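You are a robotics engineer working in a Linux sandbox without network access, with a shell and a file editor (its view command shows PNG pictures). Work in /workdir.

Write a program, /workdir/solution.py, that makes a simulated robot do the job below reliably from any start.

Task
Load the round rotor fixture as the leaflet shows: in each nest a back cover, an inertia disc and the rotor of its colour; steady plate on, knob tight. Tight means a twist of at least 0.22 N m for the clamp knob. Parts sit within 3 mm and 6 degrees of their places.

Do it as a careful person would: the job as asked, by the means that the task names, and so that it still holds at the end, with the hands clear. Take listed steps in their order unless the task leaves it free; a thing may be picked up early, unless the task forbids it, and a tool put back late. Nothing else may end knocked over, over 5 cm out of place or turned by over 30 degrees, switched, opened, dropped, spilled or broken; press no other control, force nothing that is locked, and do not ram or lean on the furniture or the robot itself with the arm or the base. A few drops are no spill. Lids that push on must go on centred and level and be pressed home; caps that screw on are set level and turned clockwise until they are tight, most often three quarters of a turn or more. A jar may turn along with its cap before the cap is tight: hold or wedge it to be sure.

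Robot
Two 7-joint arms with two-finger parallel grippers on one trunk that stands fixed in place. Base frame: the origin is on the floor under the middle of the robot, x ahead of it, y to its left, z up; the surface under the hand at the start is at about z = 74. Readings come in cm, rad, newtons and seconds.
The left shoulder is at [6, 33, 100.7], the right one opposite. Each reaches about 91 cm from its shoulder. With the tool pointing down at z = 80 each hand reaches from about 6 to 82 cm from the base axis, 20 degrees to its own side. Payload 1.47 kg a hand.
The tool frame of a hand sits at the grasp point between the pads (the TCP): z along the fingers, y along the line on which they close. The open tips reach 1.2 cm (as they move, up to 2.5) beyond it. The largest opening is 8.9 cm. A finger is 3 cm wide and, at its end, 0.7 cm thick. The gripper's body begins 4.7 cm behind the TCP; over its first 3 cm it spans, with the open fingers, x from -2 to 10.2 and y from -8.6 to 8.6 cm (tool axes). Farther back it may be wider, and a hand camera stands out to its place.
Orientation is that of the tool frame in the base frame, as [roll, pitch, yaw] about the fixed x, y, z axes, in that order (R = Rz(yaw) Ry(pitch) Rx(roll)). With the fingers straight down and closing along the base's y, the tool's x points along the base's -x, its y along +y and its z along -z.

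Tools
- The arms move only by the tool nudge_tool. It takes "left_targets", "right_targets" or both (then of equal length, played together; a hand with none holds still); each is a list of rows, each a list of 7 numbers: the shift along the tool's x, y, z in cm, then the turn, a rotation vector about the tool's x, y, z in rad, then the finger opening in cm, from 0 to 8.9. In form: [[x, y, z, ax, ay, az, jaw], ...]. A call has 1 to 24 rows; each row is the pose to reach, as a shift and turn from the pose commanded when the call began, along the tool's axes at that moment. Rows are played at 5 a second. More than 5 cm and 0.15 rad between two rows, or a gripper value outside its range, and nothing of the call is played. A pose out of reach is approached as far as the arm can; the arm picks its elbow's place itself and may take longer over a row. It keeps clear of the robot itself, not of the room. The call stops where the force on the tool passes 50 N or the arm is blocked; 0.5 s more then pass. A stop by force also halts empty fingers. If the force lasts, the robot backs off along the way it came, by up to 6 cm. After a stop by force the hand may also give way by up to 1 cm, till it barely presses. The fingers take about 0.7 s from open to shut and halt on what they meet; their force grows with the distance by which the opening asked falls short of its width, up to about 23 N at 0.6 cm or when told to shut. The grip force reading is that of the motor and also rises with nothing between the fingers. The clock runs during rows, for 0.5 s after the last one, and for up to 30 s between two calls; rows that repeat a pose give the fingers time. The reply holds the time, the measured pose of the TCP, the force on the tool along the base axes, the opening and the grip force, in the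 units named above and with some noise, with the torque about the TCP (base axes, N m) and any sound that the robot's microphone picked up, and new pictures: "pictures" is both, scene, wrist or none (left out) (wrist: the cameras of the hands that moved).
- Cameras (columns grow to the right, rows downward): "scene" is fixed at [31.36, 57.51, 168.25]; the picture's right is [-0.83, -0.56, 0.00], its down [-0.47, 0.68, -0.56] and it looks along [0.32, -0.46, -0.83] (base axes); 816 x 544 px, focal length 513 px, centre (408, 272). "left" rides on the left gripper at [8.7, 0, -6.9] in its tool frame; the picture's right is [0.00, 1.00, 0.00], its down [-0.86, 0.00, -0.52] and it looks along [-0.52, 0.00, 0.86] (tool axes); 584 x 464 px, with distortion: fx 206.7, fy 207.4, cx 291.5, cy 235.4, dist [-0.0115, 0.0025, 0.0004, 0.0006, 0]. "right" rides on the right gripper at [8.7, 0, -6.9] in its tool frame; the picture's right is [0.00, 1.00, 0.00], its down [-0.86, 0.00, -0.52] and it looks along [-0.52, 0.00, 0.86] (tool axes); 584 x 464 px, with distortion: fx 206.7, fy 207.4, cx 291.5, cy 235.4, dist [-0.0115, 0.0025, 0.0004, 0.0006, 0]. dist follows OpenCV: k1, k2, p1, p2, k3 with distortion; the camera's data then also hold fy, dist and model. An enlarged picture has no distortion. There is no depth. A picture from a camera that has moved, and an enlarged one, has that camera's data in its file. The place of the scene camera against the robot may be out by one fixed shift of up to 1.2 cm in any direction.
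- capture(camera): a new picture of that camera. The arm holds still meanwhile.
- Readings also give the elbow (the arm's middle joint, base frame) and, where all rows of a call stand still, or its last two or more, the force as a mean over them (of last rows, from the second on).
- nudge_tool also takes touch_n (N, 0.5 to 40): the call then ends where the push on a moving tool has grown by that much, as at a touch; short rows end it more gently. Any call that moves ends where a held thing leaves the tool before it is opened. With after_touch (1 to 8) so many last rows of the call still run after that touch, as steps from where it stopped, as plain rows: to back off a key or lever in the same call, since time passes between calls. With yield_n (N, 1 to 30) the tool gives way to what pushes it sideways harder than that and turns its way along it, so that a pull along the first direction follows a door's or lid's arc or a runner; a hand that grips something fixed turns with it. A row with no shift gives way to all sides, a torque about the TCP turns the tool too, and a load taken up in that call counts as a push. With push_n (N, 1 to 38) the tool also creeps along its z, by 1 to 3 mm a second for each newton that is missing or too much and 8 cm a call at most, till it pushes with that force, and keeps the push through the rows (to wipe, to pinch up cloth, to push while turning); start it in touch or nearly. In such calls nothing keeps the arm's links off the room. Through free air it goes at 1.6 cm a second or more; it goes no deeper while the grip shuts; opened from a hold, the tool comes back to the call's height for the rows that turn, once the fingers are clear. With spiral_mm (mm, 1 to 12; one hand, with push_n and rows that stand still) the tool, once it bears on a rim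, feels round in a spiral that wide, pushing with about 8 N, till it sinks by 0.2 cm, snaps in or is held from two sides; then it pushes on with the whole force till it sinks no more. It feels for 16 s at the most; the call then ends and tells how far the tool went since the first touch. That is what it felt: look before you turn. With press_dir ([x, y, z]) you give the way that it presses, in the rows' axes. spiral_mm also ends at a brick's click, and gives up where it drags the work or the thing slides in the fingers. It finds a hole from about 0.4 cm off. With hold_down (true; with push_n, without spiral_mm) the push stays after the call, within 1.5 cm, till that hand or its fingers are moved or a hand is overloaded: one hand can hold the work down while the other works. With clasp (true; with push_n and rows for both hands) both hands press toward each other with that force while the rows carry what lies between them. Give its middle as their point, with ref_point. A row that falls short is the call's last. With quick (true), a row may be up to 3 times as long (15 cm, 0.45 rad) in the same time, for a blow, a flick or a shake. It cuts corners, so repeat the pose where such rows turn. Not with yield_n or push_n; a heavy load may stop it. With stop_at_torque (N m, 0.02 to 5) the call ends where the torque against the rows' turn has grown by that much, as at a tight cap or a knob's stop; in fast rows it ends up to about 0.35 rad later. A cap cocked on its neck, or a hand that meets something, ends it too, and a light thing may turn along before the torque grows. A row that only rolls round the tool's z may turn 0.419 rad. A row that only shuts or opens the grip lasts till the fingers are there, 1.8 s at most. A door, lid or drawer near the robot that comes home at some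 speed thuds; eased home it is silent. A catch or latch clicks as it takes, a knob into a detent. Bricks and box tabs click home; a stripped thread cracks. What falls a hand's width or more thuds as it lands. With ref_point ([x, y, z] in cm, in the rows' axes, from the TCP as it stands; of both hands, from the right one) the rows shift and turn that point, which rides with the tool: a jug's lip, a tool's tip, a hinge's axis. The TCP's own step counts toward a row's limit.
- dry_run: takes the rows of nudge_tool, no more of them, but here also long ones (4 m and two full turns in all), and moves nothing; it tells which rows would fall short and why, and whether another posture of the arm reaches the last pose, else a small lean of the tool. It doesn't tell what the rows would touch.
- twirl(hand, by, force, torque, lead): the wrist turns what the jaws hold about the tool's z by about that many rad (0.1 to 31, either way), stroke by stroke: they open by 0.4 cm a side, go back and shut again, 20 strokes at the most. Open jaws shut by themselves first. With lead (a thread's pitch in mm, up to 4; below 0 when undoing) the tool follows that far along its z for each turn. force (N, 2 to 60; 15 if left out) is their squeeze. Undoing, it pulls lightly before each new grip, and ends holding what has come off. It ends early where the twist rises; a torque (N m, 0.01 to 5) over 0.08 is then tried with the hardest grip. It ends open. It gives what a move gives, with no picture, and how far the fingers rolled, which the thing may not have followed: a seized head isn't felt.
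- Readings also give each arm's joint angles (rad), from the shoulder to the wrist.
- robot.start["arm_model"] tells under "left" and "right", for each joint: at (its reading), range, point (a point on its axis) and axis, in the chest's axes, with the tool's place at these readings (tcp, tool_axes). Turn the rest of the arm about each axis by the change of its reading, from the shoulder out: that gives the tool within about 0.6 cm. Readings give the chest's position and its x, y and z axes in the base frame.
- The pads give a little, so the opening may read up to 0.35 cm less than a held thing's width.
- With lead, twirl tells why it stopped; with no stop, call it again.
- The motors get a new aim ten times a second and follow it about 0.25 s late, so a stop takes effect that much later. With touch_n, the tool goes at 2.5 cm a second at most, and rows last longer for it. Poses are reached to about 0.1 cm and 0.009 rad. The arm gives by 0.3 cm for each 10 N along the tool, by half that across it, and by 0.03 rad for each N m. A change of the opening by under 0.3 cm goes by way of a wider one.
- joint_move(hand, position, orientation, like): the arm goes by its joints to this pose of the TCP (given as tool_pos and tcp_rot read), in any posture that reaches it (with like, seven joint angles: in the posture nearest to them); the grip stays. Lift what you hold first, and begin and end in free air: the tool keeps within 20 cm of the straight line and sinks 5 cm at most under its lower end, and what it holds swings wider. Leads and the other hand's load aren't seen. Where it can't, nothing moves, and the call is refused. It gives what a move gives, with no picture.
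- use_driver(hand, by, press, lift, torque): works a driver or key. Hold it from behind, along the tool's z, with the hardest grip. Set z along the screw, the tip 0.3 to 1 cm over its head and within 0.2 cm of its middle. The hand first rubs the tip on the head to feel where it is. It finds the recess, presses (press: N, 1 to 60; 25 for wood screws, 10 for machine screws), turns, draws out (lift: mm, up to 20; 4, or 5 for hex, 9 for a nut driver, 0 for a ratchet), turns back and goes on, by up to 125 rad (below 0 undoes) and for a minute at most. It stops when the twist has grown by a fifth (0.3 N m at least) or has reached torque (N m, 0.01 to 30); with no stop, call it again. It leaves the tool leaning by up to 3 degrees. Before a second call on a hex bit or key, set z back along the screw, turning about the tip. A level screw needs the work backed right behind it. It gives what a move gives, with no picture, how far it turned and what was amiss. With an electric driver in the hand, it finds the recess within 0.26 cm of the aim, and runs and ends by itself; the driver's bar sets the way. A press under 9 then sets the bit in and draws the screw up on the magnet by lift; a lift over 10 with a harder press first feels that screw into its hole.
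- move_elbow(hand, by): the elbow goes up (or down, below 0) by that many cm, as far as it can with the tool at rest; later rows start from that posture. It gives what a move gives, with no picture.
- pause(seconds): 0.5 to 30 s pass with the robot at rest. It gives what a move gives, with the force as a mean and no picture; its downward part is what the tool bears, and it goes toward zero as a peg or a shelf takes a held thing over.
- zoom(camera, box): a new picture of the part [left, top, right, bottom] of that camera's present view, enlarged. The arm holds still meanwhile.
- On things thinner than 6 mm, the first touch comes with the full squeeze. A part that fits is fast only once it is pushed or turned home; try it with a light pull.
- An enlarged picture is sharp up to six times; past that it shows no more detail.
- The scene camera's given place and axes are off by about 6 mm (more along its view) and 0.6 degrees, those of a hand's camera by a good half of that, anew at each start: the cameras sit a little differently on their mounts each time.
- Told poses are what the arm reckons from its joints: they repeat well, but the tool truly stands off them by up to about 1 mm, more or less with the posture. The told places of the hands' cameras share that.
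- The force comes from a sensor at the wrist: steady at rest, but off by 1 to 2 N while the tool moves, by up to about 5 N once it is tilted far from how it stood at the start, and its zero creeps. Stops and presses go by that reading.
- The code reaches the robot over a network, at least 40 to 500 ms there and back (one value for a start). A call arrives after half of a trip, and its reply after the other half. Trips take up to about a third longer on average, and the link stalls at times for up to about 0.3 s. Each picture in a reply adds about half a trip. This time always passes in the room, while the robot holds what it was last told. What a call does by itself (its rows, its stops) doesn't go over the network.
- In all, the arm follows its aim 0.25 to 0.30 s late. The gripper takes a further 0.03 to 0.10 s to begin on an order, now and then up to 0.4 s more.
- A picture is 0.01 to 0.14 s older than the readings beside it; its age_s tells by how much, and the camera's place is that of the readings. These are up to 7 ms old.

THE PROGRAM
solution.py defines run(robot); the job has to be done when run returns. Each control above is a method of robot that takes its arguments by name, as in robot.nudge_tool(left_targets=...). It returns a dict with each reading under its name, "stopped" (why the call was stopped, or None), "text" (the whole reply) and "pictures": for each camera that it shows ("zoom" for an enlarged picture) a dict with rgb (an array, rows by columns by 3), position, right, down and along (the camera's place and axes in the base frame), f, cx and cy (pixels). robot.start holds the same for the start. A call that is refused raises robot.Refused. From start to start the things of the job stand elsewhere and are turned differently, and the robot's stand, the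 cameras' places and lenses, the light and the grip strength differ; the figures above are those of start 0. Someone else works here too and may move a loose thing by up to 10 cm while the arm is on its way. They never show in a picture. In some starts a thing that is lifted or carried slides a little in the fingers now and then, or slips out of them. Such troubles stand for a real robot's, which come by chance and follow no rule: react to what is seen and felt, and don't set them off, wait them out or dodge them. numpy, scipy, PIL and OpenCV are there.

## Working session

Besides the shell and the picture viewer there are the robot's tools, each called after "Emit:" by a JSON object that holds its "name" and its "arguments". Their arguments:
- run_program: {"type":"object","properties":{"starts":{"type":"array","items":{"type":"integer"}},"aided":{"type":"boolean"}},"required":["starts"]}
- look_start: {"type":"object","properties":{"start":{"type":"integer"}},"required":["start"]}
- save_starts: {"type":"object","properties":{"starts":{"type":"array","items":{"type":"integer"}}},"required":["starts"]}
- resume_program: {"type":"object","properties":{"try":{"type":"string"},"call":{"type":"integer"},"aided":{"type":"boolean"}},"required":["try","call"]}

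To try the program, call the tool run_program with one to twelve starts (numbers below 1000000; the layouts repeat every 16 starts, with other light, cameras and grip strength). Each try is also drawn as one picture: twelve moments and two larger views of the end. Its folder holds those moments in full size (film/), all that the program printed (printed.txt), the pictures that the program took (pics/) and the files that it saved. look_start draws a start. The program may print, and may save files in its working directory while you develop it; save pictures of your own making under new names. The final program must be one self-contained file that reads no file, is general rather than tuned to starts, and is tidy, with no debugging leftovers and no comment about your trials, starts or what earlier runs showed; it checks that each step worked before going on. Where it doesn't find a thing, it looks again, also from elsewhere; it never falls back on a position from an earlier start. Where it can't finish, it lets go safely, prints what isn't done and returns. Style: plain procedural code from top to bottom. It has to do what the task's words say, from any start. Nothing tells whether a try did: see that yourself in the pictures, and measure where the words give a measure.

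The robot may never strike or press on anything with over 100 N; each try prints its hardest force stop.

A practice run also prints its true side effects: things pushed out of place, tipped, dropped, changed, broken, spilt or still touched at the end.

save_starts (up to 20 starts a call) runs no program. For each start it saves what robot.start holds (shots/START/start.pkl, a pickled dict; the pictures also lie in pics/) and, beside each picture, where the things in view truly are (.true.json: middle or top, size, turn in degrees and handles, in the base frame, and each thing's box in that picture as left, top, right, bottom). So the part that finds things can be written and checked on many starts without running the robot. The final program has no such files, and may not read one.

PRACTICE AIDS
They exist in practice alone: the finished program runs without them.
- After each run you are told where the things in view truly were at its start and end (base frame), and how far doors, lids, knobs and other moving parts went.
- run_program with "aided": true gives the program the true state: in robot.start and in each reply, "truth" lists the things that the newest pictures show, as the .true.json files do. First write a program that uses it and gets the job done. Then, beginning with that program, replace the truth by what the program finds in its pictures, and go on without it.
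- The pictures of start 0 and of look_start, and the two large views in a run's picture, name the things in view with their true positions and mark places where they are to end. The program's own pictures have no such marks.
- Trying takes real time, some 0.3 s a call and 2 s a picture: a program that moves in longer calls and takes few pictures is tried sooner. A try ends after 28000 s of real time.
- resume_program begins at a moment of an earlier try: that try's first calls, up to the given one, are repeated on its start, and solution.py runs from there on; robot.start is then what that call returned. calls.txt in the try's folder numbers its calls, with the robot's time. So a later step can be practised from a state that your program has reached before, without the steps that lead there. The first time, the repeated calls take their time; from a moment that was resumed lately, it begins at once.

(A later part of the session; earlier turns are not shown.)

View /tmp/a.png

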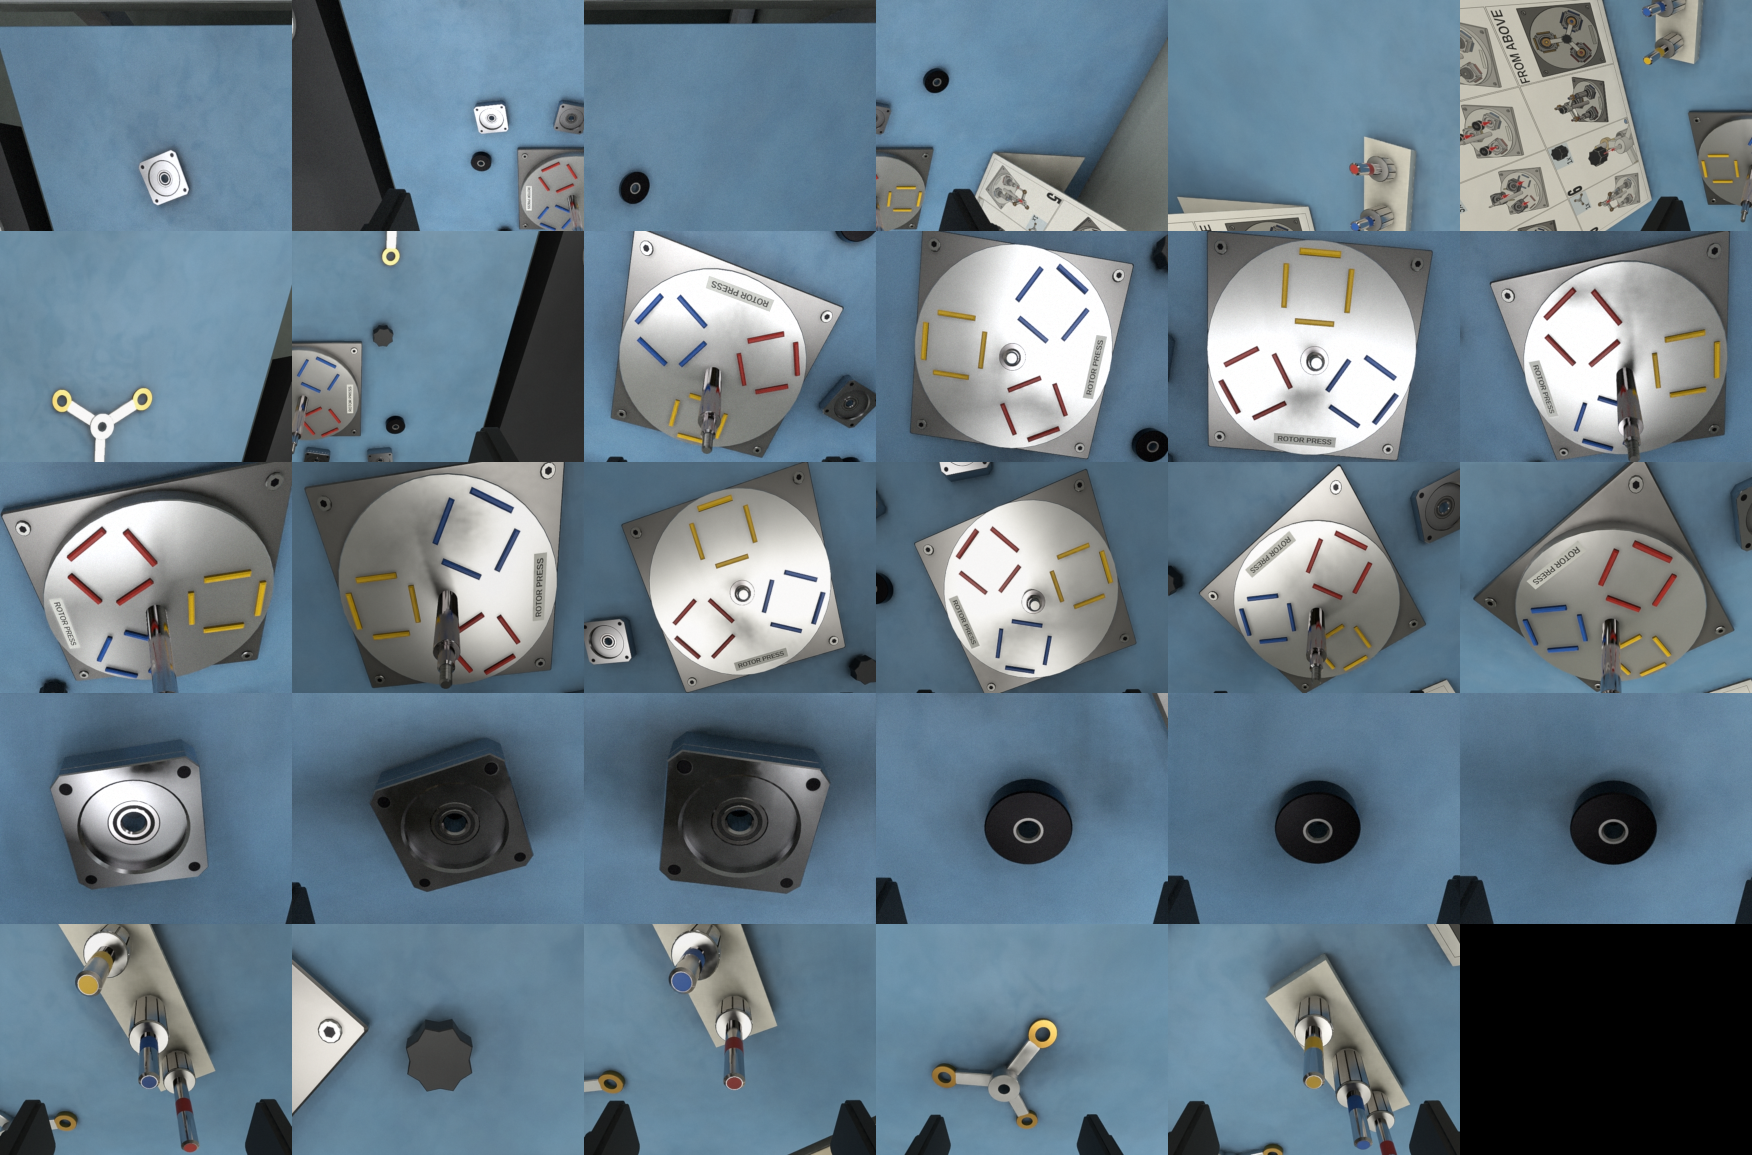

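Emit:
{"name": "run_program", "arguments": {"starts": [18,22,23,24,26,27,29,30], "aided": true}}

```text
start 18: the program ran to its end; ended at 152 s after 105 calls; force stops 0; side effects: none; picture: runs/012_start18/film.png
truly, at the start (base frame, cm): small back cover middle [57.2, 15.0, 74.9], turned -78.0 degrees; small inertia disc middle [77.1, 7.1, 74.7], turned 101.0 degrees; red banded short rotor middle [69.8, -36.0, 80.8], turned -99.0 degrees; small back cover middle [62.2, 27.2, 74.9], turned 72.0 degrees; small inertia disc middle [68.5, 13.5, 74.7], turned -82.0 degrees; yellow banded short rotor middle [71.6, -24.2, 80.8], turned -99.0 degrees; small back cover middle [60.9, 41.7, 74.9], turned -160.0 degrees; small inertia disc middle [71.9, 31.3, 74.7], turned 147.0 degrees; blue banded short rotor middle [70.7, -30.1, 80.8], turned -99.0 degrees; steady plate middle [50.9, -26.7, 75.1], turned -168.0 degrees; clamp knob middle [42.0, -39.5, 75.2], turned 14.0 degrees
truly, at the end (base frame, cm): small back cover middle [57.2, 15.0, 74.9], turned -78.0 degrees; small inertia disc middle [77.1, 7.1, 74.7], turned 101.0 degrees; red banded short rotor middle [69.8, -36.0, 80.8], turned -99.0 degrees; small back cover middle [62.2, 27.2, 74.9], turned 72.0 degrees; small inertia disc middle [68.5, 13.5, 74.7], turned -82.0 degrees; yellow banded short rotor middle [71.6, -24.2, 80.8], turned -99.0 degrees; small back cover middle [60.9, 41.7, 74.9], turned -160.0 degrees; small inertia disc middle [71.9, 31.3, 74.7], turned 147.0 degrees; blue banded short rotor middle [70.7, -30.1, 80.8], turned -99.0 degrees; steady plate middle [50.9, -26.7, 75.1], turned -168.0 degrees; clamp knob middle [42.0, -39.5, 75.2], turned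 14.0 degrees
fixture [63.2 -4.4 76.6]

start 22: the program ran to its end; ended at 153 s after 104 calls; force stops 0; side effects: none; picture: runs/012_start22/film.png
truly, at the start (base frame, cm): small back cover middle [54.0, 13.2, 74.9], turned -92.0 degrees; small inertia disc middle [67.6, 14.6, 74.7], turned -59.0 degrees; red banded short rotor middle [73.7, -38.7, 80.8], turned -103.0 degrees; small back cover middle [54.8, 23.9, 74.9], turned 113.0 degrees; small inertia disc middle [66.5, 27.3, 74.7], turned -97.0 degrees; yellow banded short rotor middle [76.4, -27.0, 80.8], turned -103.0 degrees; small back cover middle [72.4, 38.4, 74.9], turned -176.0 degrees; small inertia disc middle [49.4, 39.2, 74.7], turned 154.0 degrees; blue banded short rotor middle [75.0, -32.8, 80.8], turned -103.0 degrees; steady plate middle [55.2, -24.8, 75.1], turned 106.0 degrees; clamp knob middle [56.1, -49.8, 75.2], turned -138.0 degrees
truly, at the end (base frame, cm): small back cover middle [54.0, 13.2, 74.9], turned -92.0 degrees; small inertia disc middle [67.6, 14.6, 74.7], turned -59.0 degrees; red banded short rotor middle [73.7, -38.7, 80.8], turned -103.0 degrees; small back cover middle [54.8, 23.9, 74.9], turned 113.0 degrees; small inertia disc middle [66.5, 27.3, 74.7], turned -97.0 degrees; yellow banded short rotor middle [76.4, -27.0, 80.8], turned -103.0 degrees; small back cover middle [72.4, 38.4, 74.9], turned -176.0 degrees; small inertia disc middle [49.4, 39.2, 74.7], turned 154.0 degrees; blue banded short rotor middle [75.0, -32.8, 80.8], turned -103.0 degrees; steady plate middle [55.2, -24.8, 75.1], turned 106.0 degrees; clamp knob middle [56.1, -49.8, 75.2], turned -138.0 degrees
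fixture [63.6 -4.  76.6]

start 23: the program ran to its end; ended at 171 s after 105 calls; force stops 0; side effects: none; picture: runs/012_start23/film.png
truly, at the start (base frame, cm): small back cover middle [54.4, 9.2, 74.9], turned 22.0 degrees; small inertia disc middle [74.3, 12.3, 74.7], turned -162.0 degrees; red banded short rotor middle [67.2, -38.1, 80.8], turned -70.0 degrees; small back cover middle [63.9, 8.9, 74.9], turned -65.0 degrees; small inertia disc middle [66.1, 20.6, 74.7], turned -70.0 degrees; yellow banded short rotor middle [63.1, -26.8, 80.8], turned -70.0 degrees; small back cover middle [63.7, 30.6, 74.9], turned 16.0 degrees; small inertia disc middle [42.1, 28.3, 74.7], turned -139.0 degrees; blue banded short rotor middle [65.2, -32.4, 80.8], turned -70.0 degrees; steady plate middle [40.5, -31.5, 75.1], turned 54.0 degrees; clamp knob middle [69.8, -49.1, 75.2], turned 30.0 degrees
truly, at the end (base frame, cm): small back cover middle [54.4, 9.2, 74.9], turned 22.0 degrees; small inertia disc middle [74.3, 12.3, 74.7], turned -162.0 degrees; red banded short rotor middle [67.2, -38.1, 80.8], turned -70.0 degrees; small back cover middle [63.9, 8.9, 74.9], turned -65.0 degrees; small inertia disc middle [66.1, 20.6, 74.7], turned -70.0 degrees; yellow banded short rotor middle [63.1, -26.8, 80.8], turned -70.0 degrees; small back cover middle [63.7, 30.6, 74.9], turned 16.0 degrees; small inertia disc middle [42.1, 28.3, 74.7], turned -139.0 degrees; blue banded short rotor middle [65.2, -32.4, 80.8], turned -70.0 degrees; steady plate middle [40.5, -31.5, 75.1], turned 54.0 degrees; clamp knob middle [69.8, -49.1, 75.2], turned 30.0 degrees
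fixture [63.6 -9.4 76.6]

start 24: the program ran to its end; ended at 194 s after 115 calls; force stops 2, the hardest at 75 N; side effects: none; picture: runs/012_start24/film.png
truly, at the start (base frame, cm): small back cover middle [51.7, 13.6, 74.9], turned -92.0 degrees; small inertia disc middle [45.7, -10.8, 74.7], turned 175.0 degrees; red banded short rotor middle [76.0, -35.3, 80.8], turned -70.0 degrees; small back cover middle [66.2, 13.9, 74.9], turned -130.0 degrees; small inertia disc middle [74.4, 25.3, 74.7], turned -119.0 degrees; yellow banded short rotor middle [71.9, -24.0, 80.8], turned -70.0 degrees; small back cover middle [59.4, 32.2, 74.9], turned -100.0 degrees; small inertia disc middle [77.2, 34.1, 74.7], turned 170.0 degrees; blue banded short rotor middle [74.0, -29.6, 80.8], turned -70.0 degrees; steady plate middle [44.9, -25.9, 75.1], turned 68.0 degrees; clamp knob middle [59.8, -20.6, 75.2], turned -92.0 degrees; terminal holder middle [62.0, 81.0, 74.7], turned -90.0 degrees; blue wound tooth middle [57.6, 93.1, 77.5], turned -180.0 degrees; red wound tooth middle [64.0, 93.1, 77.5], turned -180.0 degrees; yellow wound tooth middle [57.6, 97.5, 77.5], turned -180.0 degrees
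truly, at the end (base frame, cm): small back cover middle [51.7, 13.6, 74.9], turned -92.0 degrees; small inertia disc middle [45.7, -10.8, 74.7], turned 175.0 degrees; red banded short rotor middle [76.0, -35.3, 80.8], turned -70.0 degrees; small back cover middle [66.2, 13.9, 74.9], turned -130.0 degrees; small inertia disc middle [74.4, 25.3, 74.7], turned -119.0 degrees; yellow banded short rotor middle [71.9, -24.0, 80.8], turned -70.0 degrees; small back cover middle [59.4, 32.2, 74.9], turned -100.0 degrees; small inertia disc middle [77.2, 34.1, 74.7], turned 170.0 degrees; blue banded short rotor middle [74.0, -29.6, 80.8], turned -70.0 degrees; steady plate middle [44.9, -25.9, 75.1], turned 68.0 degrees; clamp knob middle [59.8, -20.6, 75.2], turned -92.0 degrees
fixture [63.  -3.6 76.6]
STOP right [57.6 93.1 91.   3.1 -0.4  1.2] None [-23.57 -57.93   5.03   0.     0.     0.  ]
solution.py:30: RuntimeWarning: divide by zero encountered in divide
  s=scale or min(6,(size/(hi-lo)).min()); t=size/s; n=np.ceil((hi-lo)/t-1e-6).astype(int); pics=[]
STOP right [64.  93.1 91.   3.1 -0.4  1.1] None [-27.29 -59.29   5.26  -0.    -0.    -0.  ]
STOP right [32.7 25.1 97.   3.1 -0.4  1.1] stopped in row 3 (left hand): the force on the tool passed its limit at 70 N (the readings are from after the stop) (hand on the other arm); the commanded pose is now the measured one [ 1.44  2.15  0.12  0.    0.1  -0.02]
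STOP right [ 44.9 -25.9  97.    3.1   0.   -1.4] None [ 0.32  0.47 -1.69  0.02  0.04  0.01]
STOP right [57.6 97.5 91.   3.1 -0.4  1.2] None [-25.38 -63.58   5.04  -0.     0.    -0.  ]
STOP right [29.5 26.5 97.   3.1 -0.4  1.2] None [0.23 0.71 0.31 0.01 0.08 0.01]
STOP right [ 35.  -40.  110.    3.1   0.    0. ] stopped in row 2 (right hand): the force on the tool passed its limit at 75 N (the readings are from after the stop) (hand on the other arm); the commanded pose is now the measured one [-5.820e+00  6.609e+01 -1.274e+01  1.000e-02 -2.400e-01  1.200e+00]

start 26: the program ran to its end; ended at 157 s after 105 calls; force stops 0; side effects: none; picture: runs/012_start26/film.png
truly, at the start (base frame, cm): small back cover middle [72.2, 31.1, 74.9], turned -103.0 degrees; small inertia disc middle [73.4, 20.0, 74.7], turned 107.0 degrees; red banded short rotor middle [60.0, -25.7, 80.8], turned -110.0 degrees; small back cover middle [51.9, 29.7, 74.9], turned -116.0 degrees; small inertia disc middle [60.6, 28.7, 74.7], turned -57.0 degrees; yellow banded short rotor middle [64.0, -14.4, 80.8], turned -110.0 degrees; small back cover middle [56.2, 50.6, 74.9], turned -150.0 degrees; small inertia disc middle [44.9, 51.5, 74.7], turned 15.0 degrees; blue banded short rotor middle [62.0, -20.0, 80.8], turned -110.0 degrees; steady plate middle [46.6, -7.9, 75.1], turned -3.0 degrees; clamp knob middle [46.5, -22.3, 75.2], turned -127.0 degrees
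truly, at the end (base frame, cm): small back cover middle [72.2, 31.1, 74.9], turned -103.0 degrees; small inertia disc middle [73.4, 20.0, 74.7], turned 107.0 degrees; red banded short rotor middle [60.0, -25.7, 80.8], turned -110.0 degrees; small back cover middle [51.9, 29.7, 74.9], turned -116.0 degrees; small inertia disc middle [60.6, 28.7, 74.7], turned -57.0 degrees; yellow banded short rotor middle [64.0, -14.4, 80.8], turned -110.0 degrees; small back cover middle [56.2, 50.6, 74.9], turned -150.0 degrees; small inertia disc middle [44.9, 51.5, 74.7], turned 15.0 degrees; blue banded short rotor middle [62.0, -20.0, 80.8], turned -110.0 degrees; steady plate middle [46.6, -7.9, 75.1], turned -3.0 degrees; clamp knob middle [46.5, -22.3, 75.2], turned -127.0 degrees
fixture [58.4 10.6 76.6]

start 27: the program ran to its end; ended at 234 s after 141 calls; force stops 0; side effects: none; picture: runs/012_start27/film.png
truly, at the start (base frame, cm): small back cover middle [72.6, 22.5, 74.9], turned 7.0 degrees; small inertia disc middle [60.1, 21.1, 74.7], turned 178.0 degrees; red banded short rotor middle [61.1, -30.9, 80.8], turned -100.0 degrees; small back cover middle [50.5, 23.1, 74.9], turned -122.0 degrees; small inertia disc middle [64.9, 29.0, 74.7], turned -88.0 degrees; yellow banded short rotor middle [63.2, -19.1, 80.8], turned -100.0 degrees; small back cover middle [56.4, 38.2, 74.9], turned -78.0 degrees; small inertia disc middle [65.3, 40.2, 74.7], turned -44.0 degrees; blue banded short rotor middle [62.1, -25.0, 80.8], turned -100.0 degrees; steady plate middle [64.4, -45.1, 75.1], turned -158.0 degrees; clamp knob middle [50.5, -18.3, 75.2], turned 7.0 degrees
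truly, at the end (base frame, cm): small back cover middle [72.6, 22.5, 74.9], turned 7.0 degrees; small inertia disc middle [60.1, 21.1, 74.7], turned 178.0 degrees; red banded short rotor middle [61.1, -30.9, 80.8], turned -100.0 degrees; small back cover middle [50.5, 23.1, 74.9], turned -122.0 degrees; small inertia disc middle [64.9, 29.0, 74.7], turned -88.0 degrees; yellow banded short rotor middle [63.2, -19.1, 80.8], turned -100.0 degrees; small back cover middle [56.4, 38.2, 74.9], turned -78.0 degrees; small inertia disc middle [65.3, 40.2, 74.7], turned -44.0 degrees; blue banded short rotor middle [62.1, -25.0, 80.8], turned -100.0 degrees; steady plate middle [64.4, -45.1, 75.1], turned -158.0 degrees; clamp knob middle [50.5, -18.3, 75.2], turned 7.0 degrees
fixture [58.2  0.6 76.6]

start 29: the program ran to its end; ended at 138 s after 104 calls; force stops 0; side effects: none; picture: runs/012_start29/film.png
truly, at the start (base frame, cm): small back cover middle [52.0, 25.5, 74.9], turned 116.0 degrees; small inertia disc middle [69.6, 29.6, 74.7], turned 63.0 degrees; red banded short rotor middle [63.1, -24.8, 80.8], turned -107.0 degrees; small back cover middle [58.5, 38.3, 74.9], turned -85.0 degrees; small inertia disc middle [45.3, 37.3, 74.7], turned 107.0 degrees; yellow banded short rotor middle [66.6, -13.3, 80.8], turned -107.0 degrees; small back cover middle [47.5, 48.7, 74.9], turned -24.0 degrees; small inertia disc middle [57.2, 48.1, 74.7], turned -103.0 degrees; blue banded short rotor middle [64.9, -19.1, 80.8], turned -107.0 degrees; steady plate middle [38.3, -15.4, 75.1], turned -46.0 degrees; clamp knob middle [53.0, -32.6, 75.2], turned 144.0 degrees
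truly, at the end (base frame, cm): small back cover middle [52.0, 25.5, 74.9], turned 116.0 degrees; small inertia disc middle [69.6, 29.6, 74.7], turned 63.0 degrees; red banded short rotor middle [63.1, -24.8, 80.8], turned -107.0 degrees; small back cover middle [58.5, 38.3, 74.9], turned -85.0 degrees; small inertia disc middle [45.3, 37.3, 74.7], turned 107.0 degrees; yellow banded short rotor middle [66.6, -13.3, 80.8], turned -107.0 degrees; small back cover middle [47.5, 48.7, 74.9], turned -24.0 degrees; small inertia disc middle [57.2, 48.1, 74.7], turned -103.0 degrees; blue banded short rotor middle [64.9, -19.1, 80.8], turned -107.0 degrees; steady plate middle [38.3, -15.4, 75.1], turned -46.0 degrees; clamp knob middle [53.0, -32.6, 75.2], turned 144.0 degrees
fixture [57.8  6.  76.6]

start 30: the program ran to its end; ended at 160 s after 105 calls; force stops 0; side effects: none; picture: runs/012_start30/film.png
truly, at the start (base frame, cm): small back cover middle [44.2, 17.5, 74.9], turned -108.0 degrees; small inertia disc middle [75.9, -3.2, 74.7], turned -90.0 degrees; red banded short rotor middle [66.2, -34.6, 80.8], turned -70.0 degrees; small back cover middle [59.6, 21.9, 74.9], turned -135.0 degrees; small inertia disc middle [68.7, 20.4, 74.7], turned 95.0 degrees; yellow banded short rotor middle [62.1, -23.4, 80.8], turned -70.0 degrees; small back cover middle [65.4, 41.5, 74.9], turned 26.0 degrees; small inertia disc middle [61.3, 33.2, 74.7], turned 58.0 degrees; blue banded short rotor middle [64.1, -29.0, 80.8], turned -70.0 degrees; steady plate middle [34.8, -8.1, 75.1], turned 12.0 degrees; clamp knob middle [48.5, -49.5, 75.2], turned 33.0 degrees
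truly, at the end (base frame, cm): small back cover middle [44.2, 17.5, 74.9], turned -108.0 degrees; small inertia disc middle [75.9, -3.2, 74.7], turned -90.0 degrees; red banded short rotor middle [66.2, -34.6, 80.8], turned -70.0 degrees; small back cover middle [59.6, 21.9, 74.9], turned -135.0 degrees; small inertia disc middle [68.7, 20.4, 74.7], turned 95.0 degrees; yellow banded short rotor middle [62.1, -23.4, 80.8], turned -70.0 degrees; small back cover middle [65.4, 41.5, 74.9], turned 26.0 degrees; small inertia disc middle [61.3, 33.2, 74.7], turned 58.0 degrees; blue banded short rotor middle [64.1, -29.0, 80.8], turned -70.0 degrees; steady plate middle [34.8, -8.1, 75.1], turned 12.0 degrees; clamp knob middle [48.5, -49.5, 75.2], turned 33.0 degrees
fixture [57.8  1.4 76.6]
```

```bash
cd /workdir; python3 - <<'EOF'
import pickle, numpy as np, cv2, glob
ims=[]
for f in sorted(glob.glob('runs/01[12]_*/log.pkl')):
    D=pickle.load(open(f,'rb')); row=[]
    for tag,n in (('cover',3),('disc',1),('knob',1),('plate',1),('blue banded',1),('yellow banded',1)):
        E=[e for e in D['log'] if tag in e['tag']][:n]
        row+=[cv2.resize(e['pics'][0]['rgb'][40:420,102:482],(200,200),interpolation=cv2.INTER_AREA) if e['pics'] else np.zeros((200,200,3),np.uint8) for e in E]
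    ims.append(np.hstack(row))
cv2.imwrite('/tmp/a.png',np.vstack(ims[2:])[...,::-1])
EOF
```

```text
(no output)
```

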